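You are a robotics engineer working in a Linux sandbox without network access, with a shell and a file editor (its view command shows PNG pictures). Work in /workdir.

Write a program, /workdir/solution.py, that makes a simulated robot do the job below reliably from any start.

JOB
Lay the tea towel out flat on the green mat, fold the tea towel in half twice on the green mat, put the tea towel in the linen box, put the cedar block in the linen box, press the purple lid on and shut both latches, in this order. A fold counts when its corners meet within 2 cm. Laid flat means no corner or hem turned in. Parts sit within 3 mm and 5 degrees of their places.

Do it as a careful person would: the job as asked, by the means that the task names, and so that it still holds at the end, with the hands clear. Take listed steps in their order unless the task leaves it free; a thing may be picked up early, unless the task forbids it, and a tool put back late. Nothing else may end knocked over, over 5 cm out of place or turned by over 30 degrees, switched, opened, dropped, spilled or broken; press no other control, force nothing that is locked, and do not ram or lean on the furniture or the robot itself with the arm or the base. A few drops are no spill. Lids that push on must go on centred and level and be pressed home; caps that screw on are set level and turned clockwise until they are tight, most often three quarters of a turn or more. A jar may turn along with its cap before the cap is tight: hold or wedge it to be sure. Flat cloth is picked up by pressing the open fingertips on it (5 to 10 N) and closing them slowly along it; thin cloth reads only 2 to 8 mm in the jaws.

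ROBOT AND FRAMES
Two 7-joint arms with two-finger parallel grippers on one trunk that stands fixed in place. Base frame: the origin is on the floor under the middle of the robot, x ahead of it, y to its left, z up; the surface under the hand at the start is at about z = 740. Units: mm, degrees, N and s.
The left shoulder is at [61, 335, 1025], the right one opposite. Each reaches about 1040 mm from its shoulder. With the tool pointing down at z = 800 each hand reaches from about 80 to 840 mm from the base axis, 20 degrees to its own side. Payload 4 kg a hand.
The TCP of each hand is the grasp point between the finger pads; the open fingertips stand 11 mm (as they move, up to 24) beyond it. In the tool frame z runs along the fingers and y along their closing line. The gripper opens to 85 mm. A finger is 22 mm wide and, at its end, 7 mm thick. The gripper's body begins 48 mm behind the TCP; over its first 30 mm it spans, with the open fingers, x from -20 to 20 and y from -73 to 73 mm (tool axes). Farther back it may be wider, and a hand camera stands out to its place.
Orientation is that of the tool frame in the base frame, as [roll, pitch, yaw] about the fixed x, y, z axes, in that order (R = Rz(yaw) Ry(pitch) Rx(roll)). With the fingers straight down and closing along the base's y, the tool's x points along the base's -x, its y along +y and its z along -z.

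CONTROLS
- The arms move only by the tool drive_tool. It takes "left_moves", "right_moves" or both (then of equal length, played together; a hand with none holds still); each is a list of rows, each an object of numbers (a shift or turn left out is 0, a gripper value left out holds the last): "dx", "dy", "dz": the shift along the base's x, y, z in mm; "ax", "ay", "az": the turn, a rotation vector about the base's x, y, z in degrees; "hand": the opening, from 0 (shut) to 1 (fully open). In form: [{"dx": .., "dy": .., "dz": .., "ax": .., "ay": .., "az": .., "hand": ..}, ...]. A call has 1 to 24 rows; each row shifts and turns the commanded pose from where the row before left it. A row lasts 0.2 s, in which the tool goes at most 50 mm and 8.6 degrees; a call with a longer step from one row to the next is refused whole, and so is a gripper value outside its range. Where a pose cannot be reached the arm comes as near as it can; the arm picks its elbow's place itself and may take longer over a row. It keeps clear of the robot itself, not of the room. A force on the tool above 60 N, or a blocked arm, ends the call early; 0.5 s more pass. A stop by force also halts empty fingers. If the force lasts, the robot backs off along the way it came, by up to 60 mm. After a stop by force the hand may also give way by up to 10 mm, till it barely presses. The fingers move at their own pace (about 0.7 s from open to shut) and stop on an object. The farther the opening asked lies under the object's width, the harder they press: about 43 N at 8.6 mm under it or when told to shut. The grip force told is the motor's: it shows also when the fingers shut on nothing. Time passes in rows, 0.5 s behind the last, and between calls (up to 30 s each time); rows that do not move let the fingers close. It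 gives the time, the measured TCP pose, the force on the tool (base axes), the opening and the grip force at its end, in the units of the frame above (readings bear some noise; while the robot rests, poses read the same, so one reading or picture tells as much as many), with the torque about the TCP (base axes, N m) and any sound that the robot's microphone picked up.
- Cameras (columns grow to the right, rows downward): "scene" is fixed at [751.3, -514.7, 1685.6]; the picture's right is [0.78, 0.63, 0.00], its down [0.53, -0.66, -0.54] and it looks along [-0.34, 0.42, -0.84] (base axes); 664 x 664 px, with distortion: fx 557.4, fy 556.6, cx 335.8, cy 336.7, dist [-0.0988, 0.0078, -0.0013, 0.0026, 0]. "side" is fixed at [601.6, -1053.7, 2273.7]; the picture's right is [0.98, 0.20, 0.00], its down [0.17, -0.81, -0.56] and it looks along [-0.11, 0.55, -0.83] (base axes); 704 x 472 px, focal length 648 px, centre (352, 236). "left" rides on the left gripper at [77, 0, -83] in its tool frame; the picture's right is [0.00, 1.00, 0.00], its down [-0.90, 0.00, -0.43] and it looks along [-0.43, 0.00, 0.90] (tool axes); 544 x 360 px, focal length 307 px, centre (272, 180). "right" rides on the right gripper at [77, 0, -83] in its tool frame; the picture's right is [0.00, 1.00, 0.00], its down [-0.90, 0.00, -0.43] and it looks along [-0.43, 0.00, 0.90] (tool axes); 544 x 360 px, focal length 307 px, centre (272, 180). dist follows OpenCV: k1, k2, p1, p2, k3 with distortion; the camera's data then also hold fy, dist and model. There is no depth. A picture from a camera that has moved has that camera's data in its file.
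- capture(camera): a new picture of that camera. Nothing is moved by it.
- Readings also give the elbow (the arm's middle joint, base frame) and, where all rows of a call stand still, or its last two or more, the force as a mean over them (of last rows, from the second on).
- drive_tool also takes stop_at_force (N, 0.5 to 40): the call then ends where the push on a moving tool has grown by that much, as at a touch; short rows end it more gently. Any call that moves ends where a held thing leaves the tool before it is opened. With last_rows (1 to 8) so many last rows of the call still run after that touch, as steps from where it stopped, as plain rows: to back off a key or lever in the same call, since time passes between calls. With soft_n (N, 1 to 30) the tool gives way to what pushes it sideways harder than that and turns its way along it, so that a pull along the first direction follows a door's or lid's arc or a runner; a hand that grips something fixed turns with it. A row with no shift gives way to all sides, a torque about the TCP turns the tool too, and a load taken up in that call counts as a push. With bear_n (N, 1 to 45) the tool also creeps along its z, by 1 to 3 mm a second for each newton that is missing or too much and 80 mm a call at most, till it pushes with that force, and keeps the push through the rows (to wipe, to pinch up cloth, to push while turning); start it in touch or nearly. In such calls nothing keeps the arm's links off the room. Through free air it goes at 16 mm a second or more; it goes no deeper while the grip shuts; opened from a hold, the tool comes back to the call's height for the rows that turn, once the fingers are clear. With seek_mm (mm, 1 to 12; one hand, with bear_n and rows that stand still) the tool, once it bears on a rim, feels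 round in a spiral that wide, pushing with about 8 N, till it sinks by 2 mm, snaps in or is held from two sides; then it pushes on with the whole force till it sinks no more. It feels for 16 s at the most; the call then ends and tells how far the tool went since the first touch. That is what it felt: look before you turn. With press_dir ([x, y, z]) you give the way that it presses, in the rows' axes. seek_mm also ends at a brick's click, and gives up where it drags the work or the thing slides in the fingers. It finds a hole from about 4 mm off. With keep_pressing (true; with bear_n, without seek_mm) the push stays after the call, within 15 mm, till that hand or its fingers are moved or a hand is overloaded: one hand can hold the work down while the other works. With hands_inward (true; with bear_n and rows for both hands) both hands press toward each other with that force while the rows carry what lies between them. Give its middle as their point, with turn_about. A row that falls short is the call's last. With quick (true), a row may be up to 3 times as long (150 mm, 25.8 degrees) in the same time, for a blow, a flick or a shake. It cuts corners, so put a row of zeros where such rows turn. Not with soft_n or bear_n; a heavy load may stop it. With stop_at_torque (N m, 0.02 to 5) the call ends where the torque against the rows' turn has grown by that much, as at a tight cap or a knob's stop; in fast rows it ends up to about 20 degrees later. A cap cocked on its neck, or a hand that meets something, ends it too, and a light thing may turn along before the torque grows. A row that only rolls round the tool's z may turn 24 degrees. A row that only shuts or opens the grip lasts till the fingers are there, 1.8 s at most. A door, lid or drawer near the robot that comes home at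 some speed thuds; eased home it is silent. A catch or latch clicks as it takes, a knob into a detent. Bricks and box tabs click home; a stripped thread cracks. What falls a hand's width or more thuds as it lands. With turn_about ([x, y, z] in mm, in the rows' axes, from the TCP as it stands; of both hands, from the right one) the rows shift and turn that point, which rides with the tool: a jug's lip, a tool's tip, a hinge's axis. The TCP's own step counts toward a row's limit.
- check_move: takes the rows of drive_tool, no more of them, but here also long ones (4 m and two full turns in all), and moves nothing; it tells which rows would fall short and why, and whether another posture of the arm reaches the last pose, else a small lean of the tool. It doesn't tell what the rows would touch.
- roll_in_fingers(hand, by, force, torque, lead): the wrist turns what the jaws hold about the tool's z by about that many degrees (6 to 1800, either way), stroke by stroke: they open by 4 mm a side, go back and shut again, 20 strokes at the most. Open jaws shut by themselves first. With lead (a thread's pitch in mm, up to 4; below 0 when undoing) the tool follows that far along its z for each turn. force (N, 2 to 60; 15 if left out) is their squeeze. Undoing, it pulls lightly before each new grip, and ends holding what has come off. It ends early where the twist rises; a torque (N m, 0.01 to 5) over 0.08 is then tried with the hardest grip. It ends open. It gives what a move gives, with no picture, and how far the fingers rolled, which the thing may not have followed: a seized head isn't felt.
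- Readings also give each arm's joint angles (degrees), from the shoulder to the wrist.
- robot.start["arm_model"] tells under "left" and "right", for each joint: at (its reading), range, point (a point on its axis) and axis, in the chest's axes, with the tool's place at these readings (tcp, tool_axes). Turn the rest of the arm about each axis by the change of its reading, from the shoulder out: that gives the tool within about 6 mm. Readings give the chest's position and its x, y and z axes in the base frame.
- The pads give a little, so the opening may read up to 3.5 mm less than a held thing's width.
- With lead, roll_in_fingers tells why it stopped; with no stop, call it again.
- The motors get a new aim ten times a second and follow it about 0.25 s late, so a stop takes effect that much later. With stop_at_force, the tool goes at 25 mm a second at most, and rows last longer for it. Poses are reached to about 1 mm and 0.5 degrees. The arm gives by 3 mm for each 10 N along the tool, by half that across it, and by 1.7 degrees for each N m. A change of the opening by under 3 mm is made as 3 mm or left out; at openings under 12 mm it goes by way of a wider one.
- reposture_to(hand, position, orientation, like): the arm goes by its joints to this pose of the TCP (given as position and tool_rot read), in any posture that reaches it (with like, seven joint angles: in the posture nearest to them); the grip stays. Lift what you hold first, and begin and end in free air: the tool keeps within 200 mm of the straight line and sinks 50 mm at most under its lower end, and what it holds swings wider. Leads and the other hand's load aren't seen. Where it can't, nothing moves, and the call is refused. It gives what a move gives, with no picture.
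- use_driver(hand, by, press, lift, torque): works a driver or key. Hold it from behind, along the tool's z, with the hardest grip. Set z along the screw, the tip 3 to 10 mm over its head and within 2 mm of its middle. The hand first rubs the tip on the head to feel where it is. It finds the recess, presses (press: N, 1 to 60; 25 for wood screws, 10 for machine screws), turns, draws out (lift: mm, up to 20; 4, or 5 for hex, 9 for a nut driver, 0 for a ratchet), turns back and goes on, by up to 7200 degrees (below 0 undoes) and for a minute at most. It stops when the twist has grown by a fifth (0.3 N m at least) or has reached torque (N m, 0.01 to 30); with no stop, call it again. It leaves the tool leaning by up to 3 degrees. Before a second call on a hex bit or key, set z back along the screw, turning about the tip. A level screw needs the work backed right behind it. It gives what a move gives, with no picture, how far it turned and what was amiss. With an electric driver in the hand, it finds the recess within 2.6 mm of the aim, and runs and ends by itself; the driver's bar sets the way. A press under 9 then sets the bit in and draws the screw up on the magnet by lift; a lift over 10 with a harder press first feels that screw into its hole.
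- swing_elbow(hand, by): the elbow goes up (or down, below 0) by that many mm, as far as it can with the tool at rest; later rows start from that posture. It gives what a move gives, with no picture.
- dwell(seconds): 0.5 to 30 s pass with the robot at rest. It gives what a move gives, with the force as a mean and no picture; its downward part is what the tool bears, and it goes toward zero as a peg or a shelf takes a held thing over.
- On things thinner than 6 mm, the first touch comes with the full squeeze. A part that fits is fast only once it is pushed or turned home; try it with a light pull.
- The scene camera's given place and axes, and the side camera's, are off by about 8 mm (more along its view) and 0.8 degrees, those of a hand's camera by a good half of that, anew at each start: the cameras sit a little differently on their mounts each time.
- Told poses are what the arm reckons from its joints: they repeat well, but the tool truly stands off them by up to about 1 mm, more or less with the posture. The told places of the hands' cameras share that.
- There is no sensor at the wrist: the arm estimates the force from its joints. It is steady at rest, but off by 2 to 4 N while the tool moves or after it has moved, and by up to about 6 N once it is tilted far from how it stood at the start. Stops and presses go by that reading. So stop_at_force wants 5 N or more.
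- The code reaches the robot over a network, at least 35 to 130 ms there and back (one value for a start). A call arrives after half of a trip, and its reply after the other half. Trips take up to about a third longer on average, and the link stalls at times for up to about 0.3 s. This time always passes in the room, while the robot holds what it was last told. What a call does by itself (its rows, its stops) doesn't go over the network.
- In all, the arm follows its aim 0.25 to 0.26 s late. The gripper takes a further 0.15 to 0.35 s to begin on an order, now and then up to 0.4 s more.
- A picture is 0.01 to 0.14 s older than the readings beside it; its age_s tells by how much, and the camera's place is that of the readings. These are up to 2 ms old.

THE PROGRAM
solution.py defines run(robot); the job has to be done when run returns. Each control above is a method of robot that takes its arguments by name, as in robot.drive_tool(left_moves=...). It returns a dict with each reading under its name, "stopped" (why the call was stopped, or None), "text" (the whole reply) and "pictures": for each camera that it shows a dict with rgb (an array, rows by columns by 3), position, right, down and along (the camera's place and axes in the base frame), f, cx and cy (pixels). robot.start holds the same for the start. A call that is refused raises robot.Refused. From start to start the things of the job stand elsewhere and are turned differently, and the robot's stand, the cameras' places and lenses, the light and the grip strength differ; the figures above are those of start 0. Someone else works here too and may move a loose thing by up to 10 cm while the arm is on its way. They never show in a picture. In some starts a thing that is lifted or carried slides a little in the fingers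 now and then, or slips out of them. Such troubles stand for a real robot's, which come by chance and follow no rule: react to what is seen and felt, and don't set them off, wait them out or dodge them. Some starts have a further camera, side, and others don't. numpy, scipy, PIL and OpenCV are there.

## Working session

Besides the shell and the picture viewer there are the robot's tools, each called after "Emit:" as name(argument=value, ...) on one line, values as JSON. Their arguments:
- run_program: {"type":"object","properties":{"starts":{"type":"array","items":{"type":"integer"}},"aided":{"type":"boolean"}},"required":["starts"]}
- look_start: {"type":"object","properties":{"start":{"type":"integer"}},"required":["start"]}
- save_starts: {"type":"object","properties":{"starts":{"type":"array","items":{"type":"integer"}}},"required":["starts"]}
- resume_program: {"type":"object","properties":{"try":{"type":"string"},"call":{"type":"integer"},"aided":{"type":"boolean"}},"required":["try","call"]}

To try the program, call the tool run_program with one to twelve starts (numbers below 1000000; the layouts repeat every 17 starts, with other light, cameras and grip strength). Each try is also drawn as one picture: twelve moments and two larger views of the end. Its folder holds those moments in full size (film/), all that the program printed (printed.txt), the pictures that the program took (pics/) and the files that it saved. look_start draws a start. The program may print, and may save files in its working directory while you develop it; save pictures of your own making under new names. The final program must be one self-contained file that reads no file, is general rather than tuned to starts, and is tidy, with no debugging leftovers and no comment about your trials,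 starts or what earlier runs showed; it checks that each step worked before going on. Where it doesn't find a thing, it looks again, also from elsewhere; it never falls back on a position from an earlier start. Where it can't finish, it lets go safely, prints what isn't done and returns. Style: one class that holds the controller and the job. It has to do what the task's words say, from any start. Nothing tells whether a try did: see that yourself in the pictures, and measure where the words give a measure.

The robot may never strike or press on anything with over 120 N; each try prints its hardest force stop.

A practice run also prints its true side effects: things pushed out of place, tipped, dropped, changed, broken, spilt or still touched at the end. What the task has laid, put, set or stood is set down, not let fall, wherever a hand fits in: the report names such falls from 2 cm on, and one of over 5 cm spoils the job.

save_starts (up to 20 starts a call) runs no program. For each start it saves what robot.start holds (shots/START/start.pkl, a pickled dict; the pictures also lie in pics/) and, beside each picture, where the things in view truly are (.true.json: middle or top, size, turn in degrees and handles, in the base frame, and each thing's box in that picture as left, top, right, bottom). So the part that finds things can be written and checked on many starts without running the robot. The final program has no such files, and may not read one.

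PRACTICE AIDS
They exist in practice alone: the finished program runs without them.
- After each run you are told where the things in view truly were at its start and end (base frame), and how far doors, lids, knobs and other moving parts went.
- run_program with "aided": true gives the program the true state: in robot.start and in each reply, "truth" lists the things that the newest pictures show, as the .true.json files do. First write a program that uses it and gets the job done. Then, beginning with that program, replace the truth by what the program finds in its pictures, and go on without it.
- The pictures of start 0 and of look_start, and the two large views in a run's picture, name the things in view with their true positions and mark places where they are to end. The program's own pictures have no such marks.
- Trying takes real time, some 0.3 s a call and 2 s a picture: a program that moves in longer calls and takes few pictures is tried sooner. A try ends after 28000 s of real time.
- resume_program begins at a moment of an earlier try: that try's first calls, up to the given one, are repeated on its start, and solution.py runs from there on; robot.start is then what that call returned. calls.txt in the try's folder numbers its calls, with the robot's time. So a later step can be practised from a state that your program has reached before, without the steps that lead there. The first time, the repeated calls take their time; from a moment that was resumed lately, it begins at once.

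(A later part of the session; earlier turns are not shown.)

```bash
cd /workdir && cat src/60_things.py src/70_pack.py src/75_lid.py
```

```text
    # ---------------------------------------------------------------- seeing the box, the lid and the block

    def patches(self, picture, kind, z, near=None, half=230):
        """The patches of a colour on a level plane, round a place or all over the table, largest first.
        Each has its points, its area, its rectangle, and the tones that lie round it."""
        pitch = 2.0 if near is None else 0.5 if half < 120 else 1.0
        xy = self.grid((580, 0), (440, 720), pitch) if near is None else self.grid(near[:2], (half, half), pitch)
        tone, seen = self.sample(picture, xy, z)
        found = []
        for blob in self.blobs(self.shows(kind, tone) & seen, 3 if near is None else 5):
            gap = cv2.distanceTransform((~blob).astype(np.uint8), cv2.DIST_L2, 3) * pitch
            middle, angle, size = self.rectangle(xy[blob])
            found.append(dict(points=xy[blob], area=blob.sum() * pitch ** 2, middle=middle, angle=angle, size=size,
                              around=tone[(gap > 5) & (gap < 18) & seen], whole=seen[gap < 3].all()))
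        return [patch for patch in found if len(patch['around'])]

    def see_block(self, picture, near=None, half=230, z=TABLE_Z):
        """The block's x, y and heading, or None."""
        for patch in self.patches(picture, 'cedar', z + BLOCK_SIZE[2] * 0.6, near, half):
            warm = np.mean(patch['around'][:, 0] > 0.3)
            if patch['whole'] and 36 < patch['size'][0] < 76 and 800 < patch['area'] < 3300 and warm < 0.06:
                return np.r_[patch['middle'], patch['angle']]
        return None

    def see_lid(self, picture, near=None, half=260):
        """The lid's x, y and heading, roughly and from its outline, or None."""
        for patch in self.patches(picture, 'lid', TABLE_Z + 30, near, half):
            if np.all(np.abs(patch['size'] / LID_SIZE - 1.1) < 0.35) and patch['area'] > 35000:
                return np.r_[patch['middle'], patch['angle']]
        return None

    def lid_outline(self, picture, near):
        """The rays to the edge of the lid-coloured patch that lies at a place."""
        tone = cv2.GaussianBlur(picture['tone'], (0, 0), 1) - self.white[picture['camera']]
        mask = self.shows('lid', tone)
        middle = self.project(picture, np.r_[near[:2], TABLE_Z + 40])[0]
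        blobs = [blob for blob in self.blobs(mask & (picture['free'] > 0)) if blob.sum() > 8000]
        if not blobs:
            return np.zeros((0, 3))
        blob = min(blobs, key=lambda blob: norm(np.argwhere(blob).mean(0)[::-1] - middle))
        edge = max(cv2.findContours(blob.astype(np.uint8), cv2.RETR_EXTERNAL, cv2.CHAIN_APPROX_NONE)[0], key=len)[::3, 0]
        clear = cv2.erode(picture['free'] * ~self.shows('purple', tone), np.ones((9, 9), np.uint8), borderValue=0)
        return self.rays(picture, edge[clear[edge[:, 1], edge[:, 0]] > 0])

    def fit_lid(self, pictures, near):
        """The lid's pose, at the middle of its handle's top, fitted to its outline in pictures from two places."""
        views = [(self.camera_frame(picture)[0], self.lid_outline(picture, near)) for picture in pictures]

        def misses(lid):
            axes, off = tool_axes(lid[3], lid[4:]), []
            for place, rays in views:
                start, ways = (place - lid[:3]) @ axes, rays @ axes
                over = np.array([np.abs(start[:2] + ways[:, :2] * (depth - start[2]) / ways[:, 2:])
                                 for depth in (4, HANDLE_HEIGHT)]) - np.array(LID_SIZE) / 2 + LID_ROUNDING
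                outside = np.linalg.norm(np.maximum(over, 0), axis=2) + np.minimum(over.max(2), 0) - LID_ROUNDING
                off.append(outside.min(0))
            return np.concatenate(off)

        if min(len(rays) for _, rays in views) < 60:
            return None
        lid = np.r_[near[:2], TABLE_Z + 40, near[2], 0, 0]
        for scale in (10, 3, 1):
            lid = least_squares(misses, lid, loss='cauchy', f_scale=scale, x_scale='jac').x
        return lid if np.median(np.abs(misses(lid))) < 3 and norm(lid[4:]) < 40 else None

    def see_handle(self, picture, lid):
        """The lid's pose set right, in its own plane, by where its darker handle shows; None if that doesn't."""
        xy, normal = self.grid(lid[:2], (90, 90), 0.5), tool_axes(lid[3], lid[4:])[:, 2]
        z = lid[2] - (xy - lid[:2]) @ normal[:2] / normal[2]
        tone, seen = self.sample(picture, xy, z)
        mask = self.shows('lid', tone) & seen
        if mask.sum() < 20000:
            return None
        green = cv2.GaussianBlur(tone[..., 1], (0, 0), 1)
        pale, deep = np.percentile(green[mask], [65, 6])
        for blob in self.blobs(mask & (green < pale + 0.45 * min(deep - pale, -0.15)), 7)[:1]:
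            middle, _, size = self.rectangle(xy[blob])
            if np.all(np.abs(size - HANDLE_SIZE) < (16, 9)):
                turn = wrap(heading(np.linalg.eigh(np.cov(xy[blob].T))[1][:, 1]) - lid[3], 180)
                return lid + np.r_[middle - lid[:2], (lid[:2] - middle) @ normal[:2] / normal[2], turn, 0, 0]
        return None

    def see_box(self, picture, near=None, half=230):
        """The box's x, y and heading, from its two open latches, or None."""
        latches = [patch for patch in self.patches(picture, 'purple', LATCH_Z, near, half)
                   if 65 < patch['size'][0] < 118 and patch['size'][1] < 55]
        for one, two in itertools.combinations(latches, 2):
            line = one['middle'] - two['middle']
            across = all(abs(wrap(latch['angle'] - heading(line), 180)) > 65 for latch in (one, two))
            if not across or abs(norm(line) - 2 * LATCH_REACH + 28) > 30:
                continue
            ends = []
            for latch, way in ((one, unit(line)), (two, -unit(line))):
                out, aside = (latch['points'] @ turn2(heading(way))).T
                edge = np.percentile(out, 98)
                ends.append(turn2(heading(way)) @ [edge, np.percentile(aside[out > edge - 14], [3, 97]).mean()])
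            return np.r_[np.mean(ends, 0), wrap(heading(ends[0] - ends[1]), 180)]
        return None

    def look_at(self, hand, place, height, yaw=None):
        """Takes a picture of a place from above, or from as near to that as the hand reaches."""
        yaw = self.bearing(hand, place) + 180 if yaw is None else yaw
        for lower, tilt in ((0, 0), (0, -10), (40, -15), (80, -25), (0, 15), (0, 30), (0, 0)):
            pose = self.view_pose(hand, np.r_[place[:2], TABLE_Z], height - lower, yaw, tilt)
            if self.reaches(hand, pose[:3], pose[4:]):
                break
        self.go({hand: pose}, opening={hand: 0})
        return self.shoot(hand)

    def guesses(self, name, see):
        """Where to look for a thing: where it was last seen, where the fixed cameras show it, and then everywhere."""
        if name in self.places:
            yield self.places[name]
        yield from [place for place in map(see, self.first_pictures) if place is not None][:1]
        self.go({})
        for camera in set(self.robot.start['pictures']) - set(SIDE):
            place = see(self.shoot(camera))
            if place is not None:
                yield place
        for y, x in itertools.product((350, 0, -350), (420, 700)):
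            place = see(self.look_at(self.nearer_hand((x, y)), (x, y), 450))
            if place is not None:
                yield place

    def find(self, name, see, height, yaw=None):
        """Finds a thing and measures its place with a hand's camera."""
        for guess in self.guesses(name, see):
            hand = self.nearer_hand(guess)
            picture = self.look_at(hand, guess, height, yaw and yaw * SIDE[hand])
            place = see(picture, guess)
            if place is None and (guess := see(picture)) is not None:
                place = see(self.look_at(hand, guess, height, yaw and yaw * SIDE[hand]), guess)
            if place is not None:
                self.places[name] = place
                return place
        raise Unfinished(f'the {name} was not found')
    # ---------------------------------------------------------------- the block

    def find_box(self):
        return self.find('box', self.see_box, 370, 90)

    def plan_block(self, block, box):
        """The hand, its poses for taking the block and for setting it down, and the width that it grips.
        Both poses lean alike, across the closing line, so the block comes down as flat as it lay."""
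        for slope, hand in itertools.product(range(0, 42, 3), SIDE):
            for turn, width in ((0, BLOCK_SIZE[1]), (180, BLOCK_SIZE[1]), (90, BLOCK_SIZE[0]), (270, BLOCK_SIZE[0])):
                height = 3 + 11 * math.sin(math.radians(slope))
                poses = [self.at_tip(hand, np.r_[xy, z + height], way + 180, toward(way) * slope, width) for xy, z, way in
                         ((block[:2], TABLE_Z, block[2] + turn), (box[:2], TABLE_Z + 4, self.bearing(hand, box)))]
                if abs(self.winding(hand, block, poses[0][3])) < 100 and all(
                        self.reaches(hand, pose[:3] + [0, 0, dz], pose[4:]) for pose in poses for dz in (0, 110)):
                    return hand, *poses, width
        raise Unfinished('the block is out of reach')

    def take_block(self, box):
        """Picks the block up; returns the plan for it, or None if it is not in the hand."""
        block = self.find('block', self.see_block, 330)
        for _ in range(3):
            hand, take, put, width = self.plan_block(block, box)
            self.go({hand: shifted(take, dz=110)}, opening={hand: width + 32})
            self.travel({hand: self.backed(take, 45)})
            seen = self.see_block(self.shoot(hand), block, 70)
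            if seen is None:
                return None
            moved, block = norm(seen[:2] - block[:2]) + abs(wrap(seen[2] - block[2], 180)) / 2, seen
            if moved < 8:
                break
        self.move({hand: take}, step=20)
        self.grip([hand], 0)
        self.lift([hand], 25, step=20)
        self.trace('block', [hand])
        if abs(self.opening(hand) - width + 2) < 6:
            return hand, put, width
        self.let_go(hand, width + 32)
        return None

    @staticmethod
    def backed(pose, distance):
        """The pose drawn back along the fingers."""
        return shifted(pose, *(-distance * tool_axes(pose[3], pose[4:])[:, 2]))

    def let_go(self, hand, width):
        """Sets down what the hand holds, opens the hand and lifts it clear."""
        if self.opening(hand) > 1:
            self.lift([hand], TABLE_Z + 20 - self.pose(hand)[2], step=5, stop_at_force=6)
        self.grip([hand], width)
        self.travel({hand: self.level(hand)})

    def block_in_box(self, box):
        picture = self.look_at(self.nearer_hand(box), box, 370, SIDE[self.nearer_hand(box)] * 90)
        return any(patch['area'] > 700 and np.all(np.abs((patch['middle'] - box[:2]) @ turn2(box[2])) < (115, 85))
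                   for patch in self.patches(picture, 'cedar', TABLE_Z + 30, box))

    def pack_block(self):
        for _ in range(5):
            box = self.find_box()
            plan = self.take_block(box)
            if plan is None:
                continue
            hand, put, width = plan
            if self.go({hand: shifted(put, dz=110)}, loaded=True) and self.opening(hand) > width / 2:
                self.move({hand: shifted(put, dz=45)}, step=25)
                self.let_go(hand, width + 14)
            if self.block_in_box(box):
                return
        raise Unfinished('the cedar block is not in the box')

    # ---------------------------------------------------------------- the lid

    def find_lid(self):
        for _ in range(3):
            near = self.find('lid', self.see_lid, 450, 90)
            hand = self.nearer_hand(near)
            lid = self.fit_lid([self.look_at(hand, near[:2] + [x, 0], 450, SIDE[hand] * 90) for x in (-60, 70)], near)
            self.say('lid', lid)
            if lid is not None:
                lid[4:] *= norm(lid[4:]) > 3
                return lid
        raise Unfinished('it does not show how the lid lies')

    def lid_grip(self, hand, lid):
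        """The pose of a hand that holds the lid by its handle."""
        yaw = lid[3] + 180 * (abs(self.winding(hand, lid, lid[3])) > 90)
        return self.backed(self.aim(hand, lid[:3], yaw, lid[4:]), finger_length(HANDLE_SIZE[1]) - 3.5)

    def can_hold_lid(self, hand, lid):
        pose = self.lid_grip(hand, lid)
        return all(self.reaches(hand, self.backed(pose, distance)[:3], pose[4:]) for distance in (0, 100))

    def take_lid(self, hand, lid):
        """Grips the lid's handle after a last look from close by; tells whether it is between the fingers."""
        for _ in range(3):
            self.go({hand: self.backed(self.lid_grip(hand, lid), 100)}, opening={hand: 36})
            seen = self.see_handle(self.shoot(hand), lid)
            self.say('handle', seen, lid)
            if seen is None:
                return False
            moved, lid = norm(seen[:2] - lid[:2]), seen
            if moved < 4:
                break
        pose = self.lid_grip(hand, lid)
        self.move({hand: self.backed(pose, 14)}, step=25)
        self.move({hand: self.backed(pose, -25)}, step=3, stop_at_force=5)
        self.grip([hand], 0)
        self.trace('gripped', [hand])
        return self.holds_lid(hand)

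    def holds_lid(self, hand):
        return abs(self.opening(hand) - HANDLE_SIZE[1]) < 5

    def lid_slide(self, hand):
        """How far the held lid sits off the fingers' middle, along the tool's x axis."""
        pose, plane = self.pose(hand), self.grid((60, 0), (32, 30), 0.5)
        points = pose[:3] + np.insert(plane, 2, 20, axis=2) @ tool_axes(pose[3], pose[4:]).T
        green = cv2.GaussianBlur(self.sample(self.shoot(hand), points[..., :2], points[..., 2])[0][..., 1], (0, 0), 1)
        for blob in self.blobs(green < np.percentile(green, [8, 75]).mean(), 9)[:1]:
            return np.percentile(plane[blob][:, 0], 99) - HANDLE_SIZE[0] / 2
        return 0.0

    def carry_lid(self, hand, goal):
        """Sets the gripped lid down at the goal, a level pose of the lid, allowing for any slide in the fingers.
        Where it stays up on a rim, it is tried a little to each side."""
        start, pose = self.pose(hand), self.lid_grip(hand, goal)
        height = max(start[2] + 18 + 100 * math.sin(math.radians(norm(start[4:]))), pose[2] + 26)
        self.lift([hand], 12, step=6)
        self.move({hand: [np.r_[start[:2], height, start[3:]], np.r_[pose[:2], height, pose[3:]], shifted(pose, dz=22)]}, step=25)
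        for offset in ((0, 0), (-3, 0), (3, 0), (0, -3), (0, 3), (-5.5, 0), (5.5, 0)):
            if not self.holds_lid(hand):
                break
            there = shifted(pose, *(toward(pose[3]) * self.lid_slide(hand) + turn2(goal[3]) @ offset))
            self.move({hand: shifted(there, dz=20)})
            self.move({hand: shifted(there, dz=-8)}, step=2, stop_at_force=8)
            self.say('lid down', offset, self.pose(hand)[2] - pose[2])
            if self.pose(hand)[2] < pose[2] + 4.5 or goal[2] < RIM_Z - 10 or offset == (5.5, 0):
                break
            self.move({hand: shifted(there, dz=20)}, step=8)
        self.grip([hand], 42)
        self.lift([hand], 60)

    def measure_box(self):
        """The box's place as the mean of two opposite views, whose errors cancel."""
        for _ in range(3):
            box = self.find_box()
            hand = self.nearer_hand(box)
            views = [self.see_box(self.look_at(hand, box, 310, SIDE[hand] * yaw), box) for yaw in (90, 270)]
            if all(view is not None for view in views) and norm(views[0][:2] - views[1][:2]) < 6:
                return views[0] + np.r_[views[1][:2] - views[0][:2], wrap(views[1][2] - views[0][2], 180)] / 2
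        return box

    def press_lid(self, hand, lid):
        """Presses on the middle of the lid; tells whether that then lies as low as it does when it is home."""
        pose = self.at_tip(hand, lid[:3], self.lid_grip(hand, lid)[3], (0, 0), 0)
        self.go({hand: shifted(pose, dz=60)}, opening={hand: 0})
        self.move({hand: shifted(pose, dz=10)})
        self.drive({hand: [{}] * 12}, bear_n=32, press_dir=[0, 0, -1])
        self.trace('press', [hand])
        height = self.pose(hand)[2] - finger_length(0)
        self.lift([hand], 80)
        return height < LID_HOME_Z + 5.5

    def put_lid_on(self):
        """Brings the lid on to the box and presses it home. A lid that lies where the hand at the box cannot take it
        level goes on to the mat first."""
        box = self.places['box']
        hand = self.nearer_hand(box)
        for _ in range(16):
            lid = self.find_lid()
            level = norm(lid[4:]) < 3
            on_box = level and lid[2] > RIM_Z - 10 and norm(lid[:2] - box[:2]) < 12
            if on_box and self.press_lid(hand, lid):
                return lid
            if on_box or level and lid[2] < TABLE_Z + 30 and self.can_hold_lid(hand, lid):
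                box = self.measure_box()
                carrier, goal = hand, np.r_[box[:2], LID_HOME_Z, box[2], 0, 0]
            else:
                carrier = hand if self.can_hold_lid(hand, lid) else other(hand)
                goal = np.r_[self.on_mat(-10, 10, HANDLE_HEIGHT), self.mat[2], 0, 0]
            if self.take_lid(carrier, lid):
                self.carry_lid(carrier, goal)
                self.places['lid'] = goal[[0, 1, 3]]
            else:
                self.grip([carrier], 42)
        raise Unfinished('the lid is not on the box')

    # ---------------------------------------------------------------- the latches

    def latch_way(self, hand, place, out):
        """Poses along which the side of the shut fingers comes down beside a latch, lifts it by its tip and swings it
        over the lid."""
        arc = [(190, 130), (190, 19), (178, 19), (178, 34), (176, 45), (171, 54), (164, 61), (157, 65), (151, 66)]
        across = toward(wrap(heading(out), 180) - SIDE[hand] * 90)
        for slope in sorted(range(-45, 46, 3), key=lambda slope: abs(slope - 7)):
            way = [self.at_tip(hand, np.r_[place + out * (reach + 11), TABLE_Z + z], wrap(heading(out), 180) + 180, across * slope, 0)
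                   for reach, z in arc]
            if all(self.reaches(hand, pose[:3], pose[4:]) for pose in way):
                return way
        raise Unfinished('a latch is out of reach')

    def see_latch(self, picture, lid, out):
        """How far a latch stands out from the lid's middle, and where along it the fingers have the most room."""
        plane, turn = self.grid((185, 0), (55, 66)), turn2(heading(out))
        tone, _ = self.sample(picture, lid[:2] + plane @ turn.T, LID_HOME_Z + 5)
        reach = max((plane[blob][:, 0].max() for blob in self.blobs(self.shows('purple', tone))[:1]), default=0)
        tone, _ = self.sample(picture, lid[:2] + plane @ turn.T, TABLE_Z + 32)
        clutter = plane[(tone[..., 0] > 0.4) & (plane[..., 0] > 175) & (plane[..., 0] < 222)][:, 1]
        aside = min((0, -18, 18, -33, 33), key=lambda aside: np.sum(np.abs(clutter - aside) < 32) // 40)
        return reach, lid[:2] + turn @ [0, aside]

    def hold_box(self, hand, lid):
        """Leaves a hand pressing on the lid, so that the light box stays in its place; tells whether it does."""
        tip = np.r_[lid[:2] + turn2(wrap(lid[3], 180)) @ [35, SIDE[hand] * 52], LID_HOME_Z - 3]
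        lean = self.least_lean(hand, tip + [0, 0, 90])
        if lean is None:
            raise Unfinished('the box is out of reach')
        pose = self.at_tip(hand, tip, self.bearing(hand, tip) + SIDE[hand] * 315, lean, 0)
        self.go({hand: shifted(pose, dz=60)}, opening=0)
        self.move({hand: shifted(pose, dz=10)})
        self.drive({hand: [{}] * 10}, bear_n=26, press_dir=[0, 0, -1], keep_pressing=True)
        return abs(self.pose(hand)[2] - pose[2]) < 9

    def shut_latch(self, hand, place, out):
        way, inward = self.latch_way(hand, place, out), [*map(float, -out), 0.0]
        self.travel({hand: [self.level(hand), shifted(way[0], dz=50), shifted(way[1], dz=75)]})
        if self.move({hand: way[1]}, step=5, stop_at_force=8):
            self.move({hand: way[2]}, step=3, stop_at_force=6)
            self.drive({hand: [{}] * 4}, bear_n=6, press_dir=inward)
            rise = [self.row(a, a + (b - a) / 4) for a, b in zip(way[2:], way[3:]) for _ in range(4)]
            self.drive({hand: rise}, bear_n=6, press_dir=inward)
            self.trace('risen', [hand])
            self.drive({hand: [{}] * 6}, bear_n=14, press_dir=inward)
            self.trace('pushed', [hand])
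            self.move({hand: shifted(self.pose(hand), *(out * 15), 5)})
        self.travel({hand: self.level(hand)})

    def shut_latches(self, lid):
        hand = self.nearer_hand(lid)
        for _ in range(6):
            picture = self.look_at(hand, lid, 380, SIDE[hand] * 90)
            seen = self.see_handle(picture, np.r_[lid[:2], LID_HOME_Z, lid[3], 0, 0])
            if seen is None:
                lid = self.find_lid()
                continue
            lid = seen
            latches = [(*self.see_latch(picture, lid, out), out) for out in (toward(lid[3]), -toward(lid[3]))]
            self.say('latches', latches[0][0], latches[1][0], latches[0][1] - lid[:2]); self.tl()
            latches = [latch for latch in latches if latch[0] > LATCH_SHUT]
            if not latches:
                return
            if self.hold_box(other(hand), lid):
                for _, place, out in latches:
                    self.shut_latch(hand, place, out)
            self.lift([other(hand)], 60)
        raise Unfinished('the latches are not both shut')
```

```bash
cd /workdir && grep -h -E "\] (pressed|slid|pulled) " runs/043_start*/log.txt | sed -E 's/j=\[[^]]*\]//g' | cut -c1-200 | head -50; grep -h "bear" runs/046_start35/calls.txt | cut -c1-300 | tail -3
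```

```text
[158s 509r] slid L [263,141,767,196,0,0] z=767.3 F=[0.5,0.2,0.6] w=46.0 g=0  R [264,-180,766,-180,0,0] z=765.6 F=[0.6,0.8,3.3] w=46.0 g=0  
[214s 665r] slid L [489,170,766,90,0,0] z=766.5 F=[-2.3,0.5,5.1] w=46.4 g=2  R [488,-208,766,-90,0,0] z=766.0 F=[-3.8,0.3,4.9] w=46.8 g=2  
[230s 698r] pressed L [473,73,769,270,0,0] z=769.0 F=[-0.6,1.4,5.0] w=0.0 g=33  R [479,-111,768,-270,0,0] z=767.8 F=[-0.9,0.9,5.1] w=0.0 g=32  
[233s 707r] pulled L [527,69,769,270,0,0] z=768.6 F=[-2.7,-0.1,4.5] w=0.0 g=33  R [527,-115,768,-270,0,0] z=767.6 F=[-2.5,2.0,5.5] w=0.0 g=32  
[247s 735r] pressed L [306,166,768,270,0,0] z=768.5 F=[-0.6,0.2,4.3] w=0.0 g=33  R [275,-112,772,-270,0,0] z=771.9 F=[-0.3,0.9,2.0] w=0.0 g=33  
[249s 743r] pulled L [252,162,768,270,0,0] z=768.5 F=[1.9,1.1,6.3] w=0.0 g=33  R [251,-116,767,-270,0,0] z=766.7 F=[0.2,-0.9,1.0] w=0.0 g=33  
[275s 785r] pressed L [498,174,770,270,0,0] z=770.1 F=[-1.0,0.5,1.8] w=0.0 g=22  R [522,-114,769,-270,0,0] z=768.9 F=[-0.9,-0.6,1.9] w=0.0 g=33  
[276s 791r] pulled L [526,169,769,270,0,0] z=769.1 F=[-3.6,0.2,4.9] w=0.0 g=22  R [528,-125,768,-270,0,0] z=767.8 F=[-1.6,3.1,4.6] w=0.0 g=33  
[134s 456r] slid L [317,180,766,180,0,0] z=766.0 F=[1.8,-1.6,4.3] w=46.0 g=0  R [316,-121,766,-180,0,0] z=765.8 F=[3.0,-0.4,4.9] w=46.0 g=1  
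[182s 622r] slid L [539,220,766,90,0,0] z=765.7 F=[-3.6,-0.8,6.5] w=46.4 g=2  R [540,-159,766,-90,0,0] z=766.2 F=[-4.0,1.3,6.8] w=46.4 g=2  
[198s 663r] pressed L [528,107,768,270,0,0] z=768.5 F=[-0.5,0.3,4.9] w=0.0 g=34  R [517,-35,770,-270,0,0] z=769.8 F=[-0.6,0.0,3.7] w=0.0 g=34  
[200s 675r] pulled L [579,114,768,270,0,0] z=768.0 F=[-4.4,-1.7,6.0] w=0.0 g=34  R [578,-42,768,-270,0,0] z=768.5 F=[-5.6,2.2,4.3] w=0.0 g=34  
[215s 704r] pressed L [345,181,768,270,0,0] z=768.2 F=[-0.5,1.3,5.4] w=0.0 g=35  R [331,-66,770,-270,0,0] z=769.9 F=[0.0,0.7,1.5] w=0.0 g=35  
[217s 712r] pulled L [304,179,768,270,0,0] z=768.0 F=[3.5,0.8,4.3] w=0.0 g=35  R [304,-67,768,-270,0,0] z=768.3 F=[1.9,1.4,4.7] w=0.0 g=35  
[241s 751r] pressed L [567,157,768,270,0,0] z=767.8 F=[-1.7,1.7,5.0] w=0.0 g=35  R [566,-68,769,-270,0,0] z=768.9 F=[0.2,0.3,2.5] w=0.0 g=34  
[242s 756r] pulled L [578,154,768,270,0,0] z=767.8 F=[-3.9,0.0,5.7] w=0.0 g=34  R [578,-74,768,-270,0,0] z=768.5 F=[-3.0,2.9,5.4] w=0.0 g=34  
[147s 545r] slid L [313,181,765,181,0,0] z=765.1 F=[2.6,-0.9,1.6] w=45.9 g=0  R [316,-123,766,-180,0,0] z=766.1 F=[2.2,-0.2,4.0] w=45.9 g=0  
[200s 706r] slid L [538,216,767,90,0,0] z=767.0 F=[-2.1,0.3,6.3] w=46.2 g=2  R [539,-155,766,-90,0,0] z=765.7 F=[-3.0,-0.1,5.7] w=46.9 g=2  
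[215s 737r] pressed L [531,152,771,270,0,0] z=770.7 F=[0.5,0.7,2.8] w=0.0 g=26  R [535,-78,769,-270,0,0] z=769.1 F=[-2.5,-0.9,6.0] w=0.0 g=28  
[217s 744r] pulled L [576,153,767,270,0,0] z=766.9 F=[-4.3,-0.1,6.6] w=0.0 g=26  R [577,-78,769,-270,0,0] z=769.0 F=[-2.1,0.1,4.9] w=0.0 g=29  
[232s 772r] pressed L [331,133,771,270,0,0] z=771.3 F=[1.8,1.1,2.3] w=0.0 g=28  R [361,-144,770,-270,0,0] z=770.5 F=[0.6,-0.3,1.5] w=0.0 g=28  
[234s 781r] pulled L [302,134,768,270,0,0] z=768.2 F=[4.2,0.5,6.2] w=0.0 g=28  R [304,-145,768,-270,1,0] z=768.4 F=[3.0,0.1,6.0] w=0.0 g=28  
[259s 829r] pressed L [537,136,772,270,0,0] z=771.9 F=[2.9,1.4,4.5] w=0.0 g=28  R [550,-95,769,-270,0,0] z=769.1 F=[-1.9,-1.8,6.0] w=0.0 g=28  
[261s 842r] pulled L [577,136,767,270,0,0] z=766.9 F=[-0.8,-0.3,3.6] w=0.0 g=28  R [577,-94,769,-270,0,0] z=769.1 F=[-3.2,0.2,5.4] w=0.0 g=28  
[274s 873r] pressed L [321,127,771,270,0,0] z=770.9 F=[1.5,0.7,1.4] w=0.0 g=28  R [344,-160,768,-270,0,0] z=768.5 F=[-0.6,-1.5,6.1] w=0.0 g=28  
[276s 882r] pulled L [302,128,768,270,0,0] z=768.5 F=[5.2,0.5,6.1] w=0.0 g=28  R [305,-159,768,-270,0,0] z=768.3 F=[1.7,-0.4,4.8] w=0.0 g=28  
[333s 1041r] slid L [341,218,767,90,0,0] z=767.3 F=[5.7,1.0,4.0] w=46.2 g=2  R [342,-159,766,-90,0,0] z=766.1 F=[2.6,-0.9,4.5] w=45.9 g=0  
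[349s 1070r] pressed L [356,138,772,270,0,0] z=771.5 F=[1.5,0.1,1.7] w=0.0 g=25  R [339,-54,768,-270,0,0] z=768.3 F=[-1.2,-1.4,6.1] w=0.0 g=25  
[351s 1078r] pulled L [302,140,767,270,0,0] z=767.0 F=[4.9,0.8,4.7] w=0.0 g=24  R [303,-58,768,-270,0,0] z=768.5 F=[2.4,-0.3,5.1] w=0.0 g=25  
[376s 1112r] pressed L [548,140,768,270,0,0] z=768.5 F=[1.4,1.0,3.4] w=0.0 g=22  R [552,-89,768,-270,0,0] z=768.5 F=[-1.3,-1.0,6.3] w=0.0 g=21  
[377s 1118r] pulled L [577,139,768,270,0,0] z=768.4 F=[-2.3,0.4,4.6] w=0.0 g=22  R [577,-89,769,-270,0,0] z=768.7 F=[-3.5,-0.4,5.5] w=0.0 g=21  
[392s 1146r] pressed L [346,203,773,270,0,0] z=772.6 F=[1.2,1.2,2.6] w=0.0 g=26  R [314,-89,768,-270,0,0] z=768.5 F=[-0.8,-1.0,5.4] w=0.0 g=27  
[394s 1154r] pulled L [300,203,767,270,0,0] z=767.0 F=[3.9,1.1,1.7] w=0.0 g=26  R [303,-88,768,-270,1,0] z=768.4 F=[2.2,-1.1,4.1] w=0.0 g=26  
[151s 570r] slid L [265,132,765,180,0,0] z=764.6 F=[3.8,2.5,5.3] w=46.0 g=1  R [264,-174,767,-180,0,0] z=767.4 F=[2.6,1.9,0.6] w=45.6 g=0  
[205s 738r] slid L [489,169,767,90,0,0] z=766.6 F=[-2.9,0.7,5.2] w=46.8 g=2  R [489,-208,767,-90,0,0] z=766.7 F=[-5.3,0.3,3.4] w=46.8 g=3  
[220s 769r] pressed L [473,92,769,270,0,0] z=769.3 F=[-0.5,1.1,4.6] w=0.0 g=18  R [480,-102,769,-270,0,0] z=768.9 F=[-0.5,-0.6,5.7] w=0.0 g=18  
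[222s 779r] pulled L [527,94,768,270,0,0] z=768.5 F=[-2.5,1.3,5.8] w=0.0 g=18  R [528,-104,769,-270,0,0] z=768.6 F=[-5.2,-0.1,4.5] w=0.0 g=18  
[236s 802r] pressed L [277,91,769,270,0,0] z=768.7 F=[1.3,0.2,3.1] w=0.0 g=17  R [276,-138,771,-270,0,0] z=771.4 F=[-0.2,1.5,1.6] w=0.0 g=18  
[237s 808r] pulled L [253,91,768,270,0,0] z=768.4 F=[3.5,0.1,5.1] w=0.0 g=17  R [251,-138,768,-270,0,0] z=767.5 F=[2.1,0.0,-0.3] w=0.0 g=17  
[251s 831r] pressed L [253,96,769,270,0,0] z=768.7 F=[-0.3,0.5,4.6] w=0.0 g=18  R [278,-195,773,-270,0,0] z=772.7 F=[-1.3,1.4,1.9] w=0.0 g=18  
[253s 838r] pulled L [250,95,769,270,0,0] z=768.8 F=[1.5,0.5,3.7] w=0.0 g=19  R [255,-194,770,-270,0,0] z=770.1 F=[0.3,2.9,1.0] w=0.0 g=19  
[266s 870r] pressed L [258,159,768,270,0,0] z=768.5 F=[-1.0,0.9,4.6] w=0.0 g=18  R [271,-129,769,-270,0,0] z=769.1 F=[1.1,0.0,1.2] w=0.0 g=18  
[267s 877r] pulled L [251,160,769,270,0,0] z=768.7 F=[0.6,0.4,3.7] w=0.0 g=18  R [252,-130,768,-270,0,0] z=768.5 F=[2.0,0.9,3.3] w=0.0 g=17  
[310s 1014r] slid L [291,169,766,90,0,0] z=765.9 F=[2.6,1.5,3.5] w=46.4 g=1  R [292,-211,766,-90,1,0] z=766.1 F=[4.2,0.5,6.3] w=47.6 g=3  
[324s 1048r] pressed L [316,86,770,270,0,0] z=770.0 F=[-0.4,1.2,1.5] w=0.0 g=17  R [306,-102,770,-270,0,0] z=769.7 F=[0.7,0.6,3.2] w=0.0 g=13  
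[327s 1061r] pulled L [252,91,768,270,1,0] z=768.4 F=[2.7,-0.7,3.3] w=0.0 g=17  R [253,-108,768,-270,0,1] z=768.4 F=[4.9,4.4,5.8] w=0.0 g=14  
[349s 1098r] pressed L [496,98,768,270,0,0] z=768.5 F=[-1.6,1.1,6.8] w=0.0 g=15  R [502,-134,770,-270,0,0] z=769.8 F=[-0.7,2.7,1.2] w=0.0 g=17  
[351s 1104r] pulled L [527,97,769,270,0,0] z=768.7 F=[-3.3,0.3,5.0] w=0.0 g=16  R [528,-134,768,-270,0,0] z=768.3 F=[-3.0,3.3,4.9] w=0.0 g=17  
[128s 456r] slid L [266,181,766,180,0,0] z=766.0 F=[4.1,-0.9,4.1] w=46.8 g=0  R [263,-122,767,-180,0,0] z=767.3 F=[-0.7,0.9,2.6] w=46.5 g=0  
[174s 606r] slid L [489,216,767,90,0,0] z=766.7 F=[-5.6,-1.2,4.1] w=46.8 g=2  R [489,-157,769,-90,0,0] z=768.9 F=[-2.8,1.8,2.4] w=45.9 g=0  
```

```bash
cd /workdir && cat dev/e28.py | cut -c1-260; echo ------; cat dev/e29.py | cut -c1-260; ls runs | tr '\n' ' '; grep -h -E "RES|swept" runs/028*/log.txt runs/029*/log.txt | cut -c1-250
```

```text
ST={'white': {'scene': [0.036, 0.035, 4.627], 'right': [0.005, 0.028, 5.103], 'left': [0.021, 0.023, 4.918], 'side': [-0.086, 0.038, 4.585]}, 'mount_error': {'left': [4.967, 3.402, -4.354, 0.185, -0.129, -0.054], 'right': [3.332, -0.45, 2.471, -0.346, 0.607, 0
def C(s): return np.array(s.truth['tea towel']['own_corners'])[:, :2]
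def taut(s, force=4):
    way = unit(s.pose('left')[:2] - s.pose('right')[:2]) * 40
    s.move({hand: shifted(s.pose(hand), *(side * way)) for hand, side in SIDE.items()}, step=4, stop_at_force=force)
    s.trace('taut')
def pairat(s, yaws, head, span, x, y, z):
    out = {}
    for h, side in SIDE.items():
        q = np.array([x, y]) + side * span / 2 * toward(head)
        out[h] = s.aim(h, s.on_mat(*q, z + 24), yaws[h]); out[h][3] = yaws[h]
    return out
def course(s, yaws, head, span, pts, **o):
    st = [pairat(s, yaws, head, span, *p) for p in pts]
    return s.move({h: [q[h] for q in st] for h in SIDE}, **o)
def press(s, hands, force=7):
    t = s.now['time_s']
    s.drive({h: [{}] * 7 for h in hands}, bear_n=force, press_dir=[0, 0, -1]); s.trace('down %.1f' % (s.now['time_s'] - t), hands)
def ext(w): return np.interp(w, (0, 20, 36, 44, 60, 85), (24.1, 23.9, 22.8, 21.8, 19, 11))
def pinch(s, poses, width, force=7):
    s.move({hand: shifted(pose, dz=6) for hand, pose in poses.items()}, opening=width, step=25)
    press(s, poses, force); t = s.now['time_s']
    ws = [width] + list(np.arange(width - 6, 12, -6)) + [0]
    rows = [{'dx': 0.3 * (-1) ** k, 'dz': float(ext(b) - ext(a)), 'hand': float(b / 85)} for k, (a, b) in enumerate(zip(ws, ws[1:]))] + [{}] * 3
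    s.drive({hand: rows for hand in poses})
    s.trace('pinched %.1f' % (s.now['time_s'] - t), poses)
def sweep(s, h, edge, inward, width, step=2.5, force=8, gap=4, share=1.0, shove=0):
    tilt = lambda w: math.degrees(math.asin(step / (max(w, 14) + 7)))
    base = s.plan_pinch(h, np.r_[edge + inward * (width / 2 - gap - shove), MAT_Z + 2], heading(inward))
    def at(w, d=shove):
        p = base.copy(); p[4:] += inward * tilt(w)
        p[:2] += inward * (d + (width - w) / 2 * share - 22 * math.sin(math.radians(tilt(w))))
        p[2] = MAT_Z + ext(w) + step / 2
        return p
    s.travel({h: [s.level(h), s.above(h, at(width, 0), 100), shifted(at(width, 0), dz=6)]}, opening=width)
    press(s, [h], force); t = s.now['time_s']
    ws = [width] + list(np.arange(width - 8, 12, -8)) + [0]
    pre = [s.row(at(width, 0), at(width, shove / 3))] * 3 if shove else []
    s.drive({h: pre + [dict(s.row(at(a), at(b)), hand=float(b / 85)) for a, b in zip(ws, ws[1:])] + [{}] * 3})
    s.trace('swept %.1f' % (s.now['time_s'] - t), [h])
def tip_pose(s, h, tip, yaw, lean, w):
    p = np.r_[np.asarray(tip, float) - ext(w) * tool_axes(yaw, lean)[:, 2], yaw, lean]; return p
def tilt_pinch(s, h, edge, inward, yaw, width=44, shove=12, tilt=15, force=6, start=2):
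    z = MAT_Z + 3
    def at(d, t, w, dz=0): return tip_pose(s, h, np.r_[edge + inward * (start + d), z + dz], yaw, -inward * t, w)
    s.travel({h: [s.level(h), s.above(h, at(0, -3, width), 100), at(0, -3, width, 6)]}, opening=width)
    press(s, [h], force); t = s.now['time_s']
    ws = list(np.arange(width - 6, 12, -6)) + [0]
    seq = [(shove * k / 3, -3, width) for k in range(4)] + [(shove, -3 + (tilt + 3) * k / 3, width) for k in (1, 2, 3)] + [(shove + 0.3 * (-1) ** k, tilt, w) for k, w in enumerate(ws)]
    rows = [dict(s.row(at(*a), at(*b)), hand=float(b[2] / 85)) for a, b in zip(seq, seq[1:])]
    s.drive({h: rows[:6]}); s.trace('tilted', [h]); s.shoot(h)
    s.drive({h: rows[6:] + [{}] * 3})
    s.trace('tiltpinched %.1f' % (s.now['time_s'] - t), [h])
    s.move({h: at(shove, 0, 0, 12)}, step=6)
def fold1(s, off, end=8):
    c = C(s); poses = {}; yaws = {}
    for h, a, b, o in (('left', 3, 2, 0), ('right', 0, 1, 3)):
        e1 = unit(c[b] - c[a]); e2 = np.array([e1[1], -e1[0]]); e2 *= np.sign(e2 @ (c[o] - c[a]))
        poses[h] = s.plan_pinch(h, np.r_[(c[a] + c[b]) / 2 + e2 * 13 - e1 * off, 745], heading(e1)); yaws[h] = poses[h][3]
    s.travel({'left': [s.level('left'), s.above('left', poses['left'], 130)]}, opening=44)
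    s.travel({'right': [s.level('right'), s.above('right', poses['right'], 130)]}, opening=44)
    pinch(s, poses, 44)
    course(s, yaws, 0, s.span(), [(0, 20, 60), (0, 50, 190), (0, 150, 215)], step=30)
    taut(s); span = s.span() - 4
    course(s, yaws, 0, span, [(0, 110, 185), (0, 25, 120), (0, -65, 45), (0, -100, end)], step=25)
    s.grip(SIDE, 20)
    s.move({h: [shifted(s.pose(h), 0, -6, 10), shifted(s.pose(h), 0, -15, 60)] for h in SIDE}, step=15)
    s.travel({'right': [s.level('right'), s.rest_pose('right')]})
    s.look_at_mat()
def run(robot):
    s = Dev(robot); s.restore(ST)
    try:
        edge = np.array([497, -94.])
        s.travel({'left': s.rest_pose('left')})
        s.travel({'right': s.aim('right', [497, -70, 900], -180, (0, 0))})
        sweep(s, 'right', edge, np.array([0, 1.]), 60, step=5, gap=8); s.shoot('right')
        p = s.pose('right'); p[4:] = 0; yaw = p[3] + 90
        s.say(p, yaw)
        s.move({'right': [shifted(p, 0, 20, 80), shifted(p, 0, 60, 250)]}, step=25); s.trace('up', ['right']); s.peek('up')
        B = np.array([474, -332.]); u = toward(-6)
        way = [np.r_[B + u * a, 744 + 24 + z, yaw - 6, u * l] for a, z, l in ((-170, 250, 0), (-150, 205, 0), (-90, 160, 0), (-20, 90, 0), (35, 35, 0), (55, 10, 0))]
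        s.move({'right': way[:2]}, step=30); s.peek('over')
        s.move({'right': way[2:]}, step=20); s.peek('in'); s.trace('in', ['right'])
        s.grip(['right'], 36)
        s.move({'right': [shifted(s.pose('right'), *(u * 10), 20), shifted(s.pose('right'), *(u * 10), 110)]}, step=20)
        s.travel({'right': s.view_pose('right', np.r_[B, 744], 330, -180)}, opening=0); s.shoot('right')
    except Exception:
        import traceback; s.say(traceback.format_exc())
------
ST={'white': {'scene': [0.036, 0.035, 4.627], 'right': [0.005, 0.028, 5.103], 'left': [0.021, 0.023, 4.918], 'side': [-0.086, 0.038, 4.585]}, 'mount_error': {'left': [4.967, 3.402, -4.354, 0.185, -0.129, -0.054], 'right': [3.332, -0.45, 2.471, -0.346, 0.607, 0
def C(s): return np.array(s.truth['tea towel']['own_corners'])[:, :2]
def taut(s, force=4):
    way = unit(s.pose('left')[:2] - s.pose('right')[:2]) * 40
    s.move({hand: shifted(s.pose(hand), *(side * way)) for hand, side in SIDE.items()}, step=4, stop_at_force=force)
    s.trace('taut')
def pairat(s, yaws, head, span, x, y, z):
    out = {}
    for h, side in SIDE.items():
        q = np.array([x, y]) + side * span / 2 * toward(head)
        out[h] = s.aim(h, s.on_mat(*q, z + 24), yaws[h]); out[h][3] = yaws[h]
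    return out
def course(s, yaws, head, span, pts, **o):
    st = [pairat(s, yaws, head, span, *p) for p in pts]
    return s.move({h: [q[h] for q in st] for h in SIDE}, **o)
def press(s, hands, force=7):
    t = s.now['time_s']
    s.drive({h: [{}] * 7 for h in hands}, bear_n=force, press_dir=[0, 0, -1]); s.trace('down %.1f' % (s.now['time_s'] - t), hands)
def ext(w): return np.interp(w, (0, 20, 36, 44, 60, 85), (24.1, 23.9, 22.8, 21.8, 19, 11))
def pinch(s, poses, width, force=7):
    s.move({hand: shifted(pose, dz=6) for hand, pose in poses.items()}, opening=width, step=25)
    press(s, poses, force); t = s.now['time_s']
    ws = [width] + list(np.arange(width - 6, 12, -6)) + [0]
    rows = [{'dx': 0.3 * (-1) ** k, 'dz': float(ext(b) - ext(a)), 'hand': float(b / 85)} for k, (a, b) in enumerate(zip(ws, ws[1:]))] + [{}] * 3
    s.drive({hand: rows for hand in poses})
    s.trace('pinched %.1f' % (s.now['time_s'] - t), poses)
def sweep(s, h, edge, inward, width, step=2.5, force=8, gap=4, share=1.0, shove=0):
    tilt = lambda w: math.degrees(math.asin(step / (max(w, 14) + 7)))
    base = s.plan_pinch(h, np.r_[edge + inward * (width / 2 - gap - shove), MAT_Z + 2], heading(inward))
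    def at(w, d=shove):
        p = base.copy(); p[4:] += inward * tilt(w)
        p[:2] += inward * (d + (width - w) / 2 * share - 22 * math.sin(math.radians(tilt(w))))
        p[2] = MAT_Z + ext(w) + step / 2
        return p
    s.travel({h: [s.level(h), s.above(h, at(width, 0), 100), shifted(at(width, 0), dz=6)]}, opening=width)
    press(s, [h], force); t = s.now['time_s']
    ws = [width] + list(np.arange(width - 8, 12, -8)) + [0]
    pre = [s.row(at(width, 0), at(width, shove / 3))] * 3 if shove else []
    s.drive({h: pre + [dict(s.row(at(a), at(b)), hand=float(b / 85)) for a, b in zip(ws, ws[1:])] + [{}] * 3})
    s.trace('swept %.1f' % (s.now['time_s'] - t), [h])
def tip_pose(s, h, tip, yaw, lean, w):
    p = np.r_[np.asarray(tip, float) - ext(w) * tool_axes(yaw, lean)[:, 2], yaw, lean]; return p
def tilt_pinch(s, h, edge, inward, yaw, width=44, shove=12, tilt=15, force=6, start=2):
    z = MAT_Z + 3
    def at(d, t, w, dz=0): return tip_pose(s, h, np.r_[edge + inward * (start + d), z + dz], yaw, -inward * t, w)
    s.travel({h: [s.level(h), s.above(h, at(0, -3, width), 100), at(0, -3, width, 6)]}, opening=width)
    press(s, [h], force); t = s.now['time_s']
    ws = list(np.arange(width - 6, 12, -6)) + [0]
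    seq = [(shove * k / 3, -3, width) for k in range(4)] + [(shove, -3 + (tilt + 3) * k / 3, width) for k in (1, 2, 3)] + [(shove + 0.3 * (-1) ** k, tilt, w) for k, w in enumerate(ws)]
    rows = [dict(s.row(at(*a), at(*b)), hand=float(b[2] / 85)) for a, b in zip(seq, seq[1:])]
    s.drive({h: rows[:6]}); s.trace('tilted', [h]); s.shoot(h)
    s.drive({h: rows[6:] + [{}] * 3})
    s.trace('tiltpinched %.1f' % (s.now['time_s'] - t), [h])
    s.move({h: at(shove, 0, 0, 12)}, step=6)
def fold1(s, off, end=8):
    c = C(s); poses = {}; yaws = {}
    for h, a, b, o in (('left', 3, 2, 0), ('right', 0, 1, 3)):
        e1 = unit(c[b] - c[a]); e2 = np.array([e1[1], -e1[0]]); e2 *= np.sign(e2 @ (c[o] - c[a]))
        poses[h] = s.plan_pinch(h, np.r_[(c[a] + c[b]) / 2 + e2 * 13 - e1 * off, 745], heading(e1)); yaws[h] = poses[h][3]
    s.travel({'left': [s.level('left'), s.above('left', poses['left'], 130)]}, opening=44)
    s.travel({'right': [s.level('right'), s.above('right', poses['right'], 130)]}, opening=44)
    pinch(s, poses, 44)
    course(s, yaws, 0, s.span(), [(0, 20, 60), (0, 50, 190), (0, 150, 215)], step=30)
    taut(s); span = s.span() - 4
    course(s, yaws, 0, span, [(0, 110, 185), (0, 25, 120), (0, -65, 45), (0, -100, end)], step=25)
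    s.grip(SIDE, 20)
    s.move({h: [shifted(s.pose(h), 0, -6, 10), shifted(s.pose(h), 0, -15, 60)] for h in SIDE}, step=15)
    s.travel({'right': [s.level('right'), s.rest_pose('right')]})
    s.look_at_mat()
def run(robot):
    s = Dev(robot); s.restore(ST)
    try:
        edge = np.array([573, 6.])
        s.travel({'left': s.rest_pose('left')})
        s.travel({'right': s.aim('right', [540, 0, 900], -90, (0, 0))})
        sweep(s, 'right', edge, np.array([-1, 0.]), 60, step=5, gap=6); s.shoot('right')
        p = s.pose('right'); p[4:] = 0; yaw = p[3] + (90 if p[3] < -200 else -90)
        d = 1 if p[3] < -200 else -1
        s.say(p, yaw)
        s.move({'right': [shifted(p, -20, 0, 80), shifted(p, -60, 0, 190)]}, step=25); s.trace('up', ['right']); s.peek('up')
        B = np.array([474, -332.]); u = toward(84) * d
        way = [np.r_[B + u * a, 744 + 24 + z, yaw - 6, u * l] for a, z, l in ((-170, 190, 0), (-140, 150, 0), (-80, 115, 0), (-30, 70, 0), (15, 25, 0), (28, 10, 0))]
        s.move({'right': way[:2]}, step=30); s.peek('over')
        s.move({'right': way[2:]}, step=20); s.peek('in'); s.trace('in', ['right'])
        s.grip(['right'], 36)
        s.move({'right': [shifted(s.pose('right'), *(u * 10), 20), shifted(s.pose('right'), *(u * 10), 110)]}, step=20)
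        s.travel({'right': s.view_pose('right', np.r_[B, 744], 330, -180)}, opening=0); s.shoot('right')
    except Exception:
        import traceback; s.say(traceback.format_exc())
002_start0 003_start0 003_start12 003_start2 003_start7 004_start12 004_start14 004_start2 004_start8 005_start0 005_start12 005_start2 005_start5 005_start7 005_start9 006_start2 007_start2 008_start2 009_start2 010_start2 011_start2 012_start2 013_start2 014_start2 015_start2 016_start2 017_start2 018_start2 019_start2 020_start2 021_start2 022_start2 023_start2 024_start2 025_start2 026_start2 027_start2 028_start2 029_start2 030_start2 031_start17 031_start18 031_start20 031_start21 031_start22 031_start23 031_start25 031_start27 031_start28 031_start30 032_start17 032_start18 032_start20 032_start22 032_start23 032_start28 032_start30 033_start17 033_start22 034_start17 034_start22 035_start17 035_start22 035_start25 035_start31 035_start33 036_start17 036_start22 036_start31 037_start17 037_start18 037_start20 037_start23 037_start28 037_start30 038_start17 038_start18 038_start20 038_start21 038_start23 038_start25 038_start27 038_start28 038_start30 039_start17 039_start18 039_start19 039_start20 039_start21 039_start23 039_start24 039_start25 039_start26 039_start27 039_start28 039_start30 040_start17 040_start18 040_start20 040_start21 040_start23 040_start24 040_start26 040_start27 040_start28 040_start30 041_start30 042_start26 043_start34 043_start35 043_start36 043_start37 043_start38 043_start39 043_start40 043_start41 043_start42 043_start43 043_start44 043_start45 044_start35 045_start35 046_start35 [348s 38r] swept 2.4 R [499,-48,769,-180,0,14] z=769.3 F=[-0.3,-4.3,5.0] w=4.3 g=34 
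[347s 42r] swept 2.4 R [528,7,771,-90,-13,1] z=770.8 F=[3.2,0.5,8.9] w=7.1 g=21 
```

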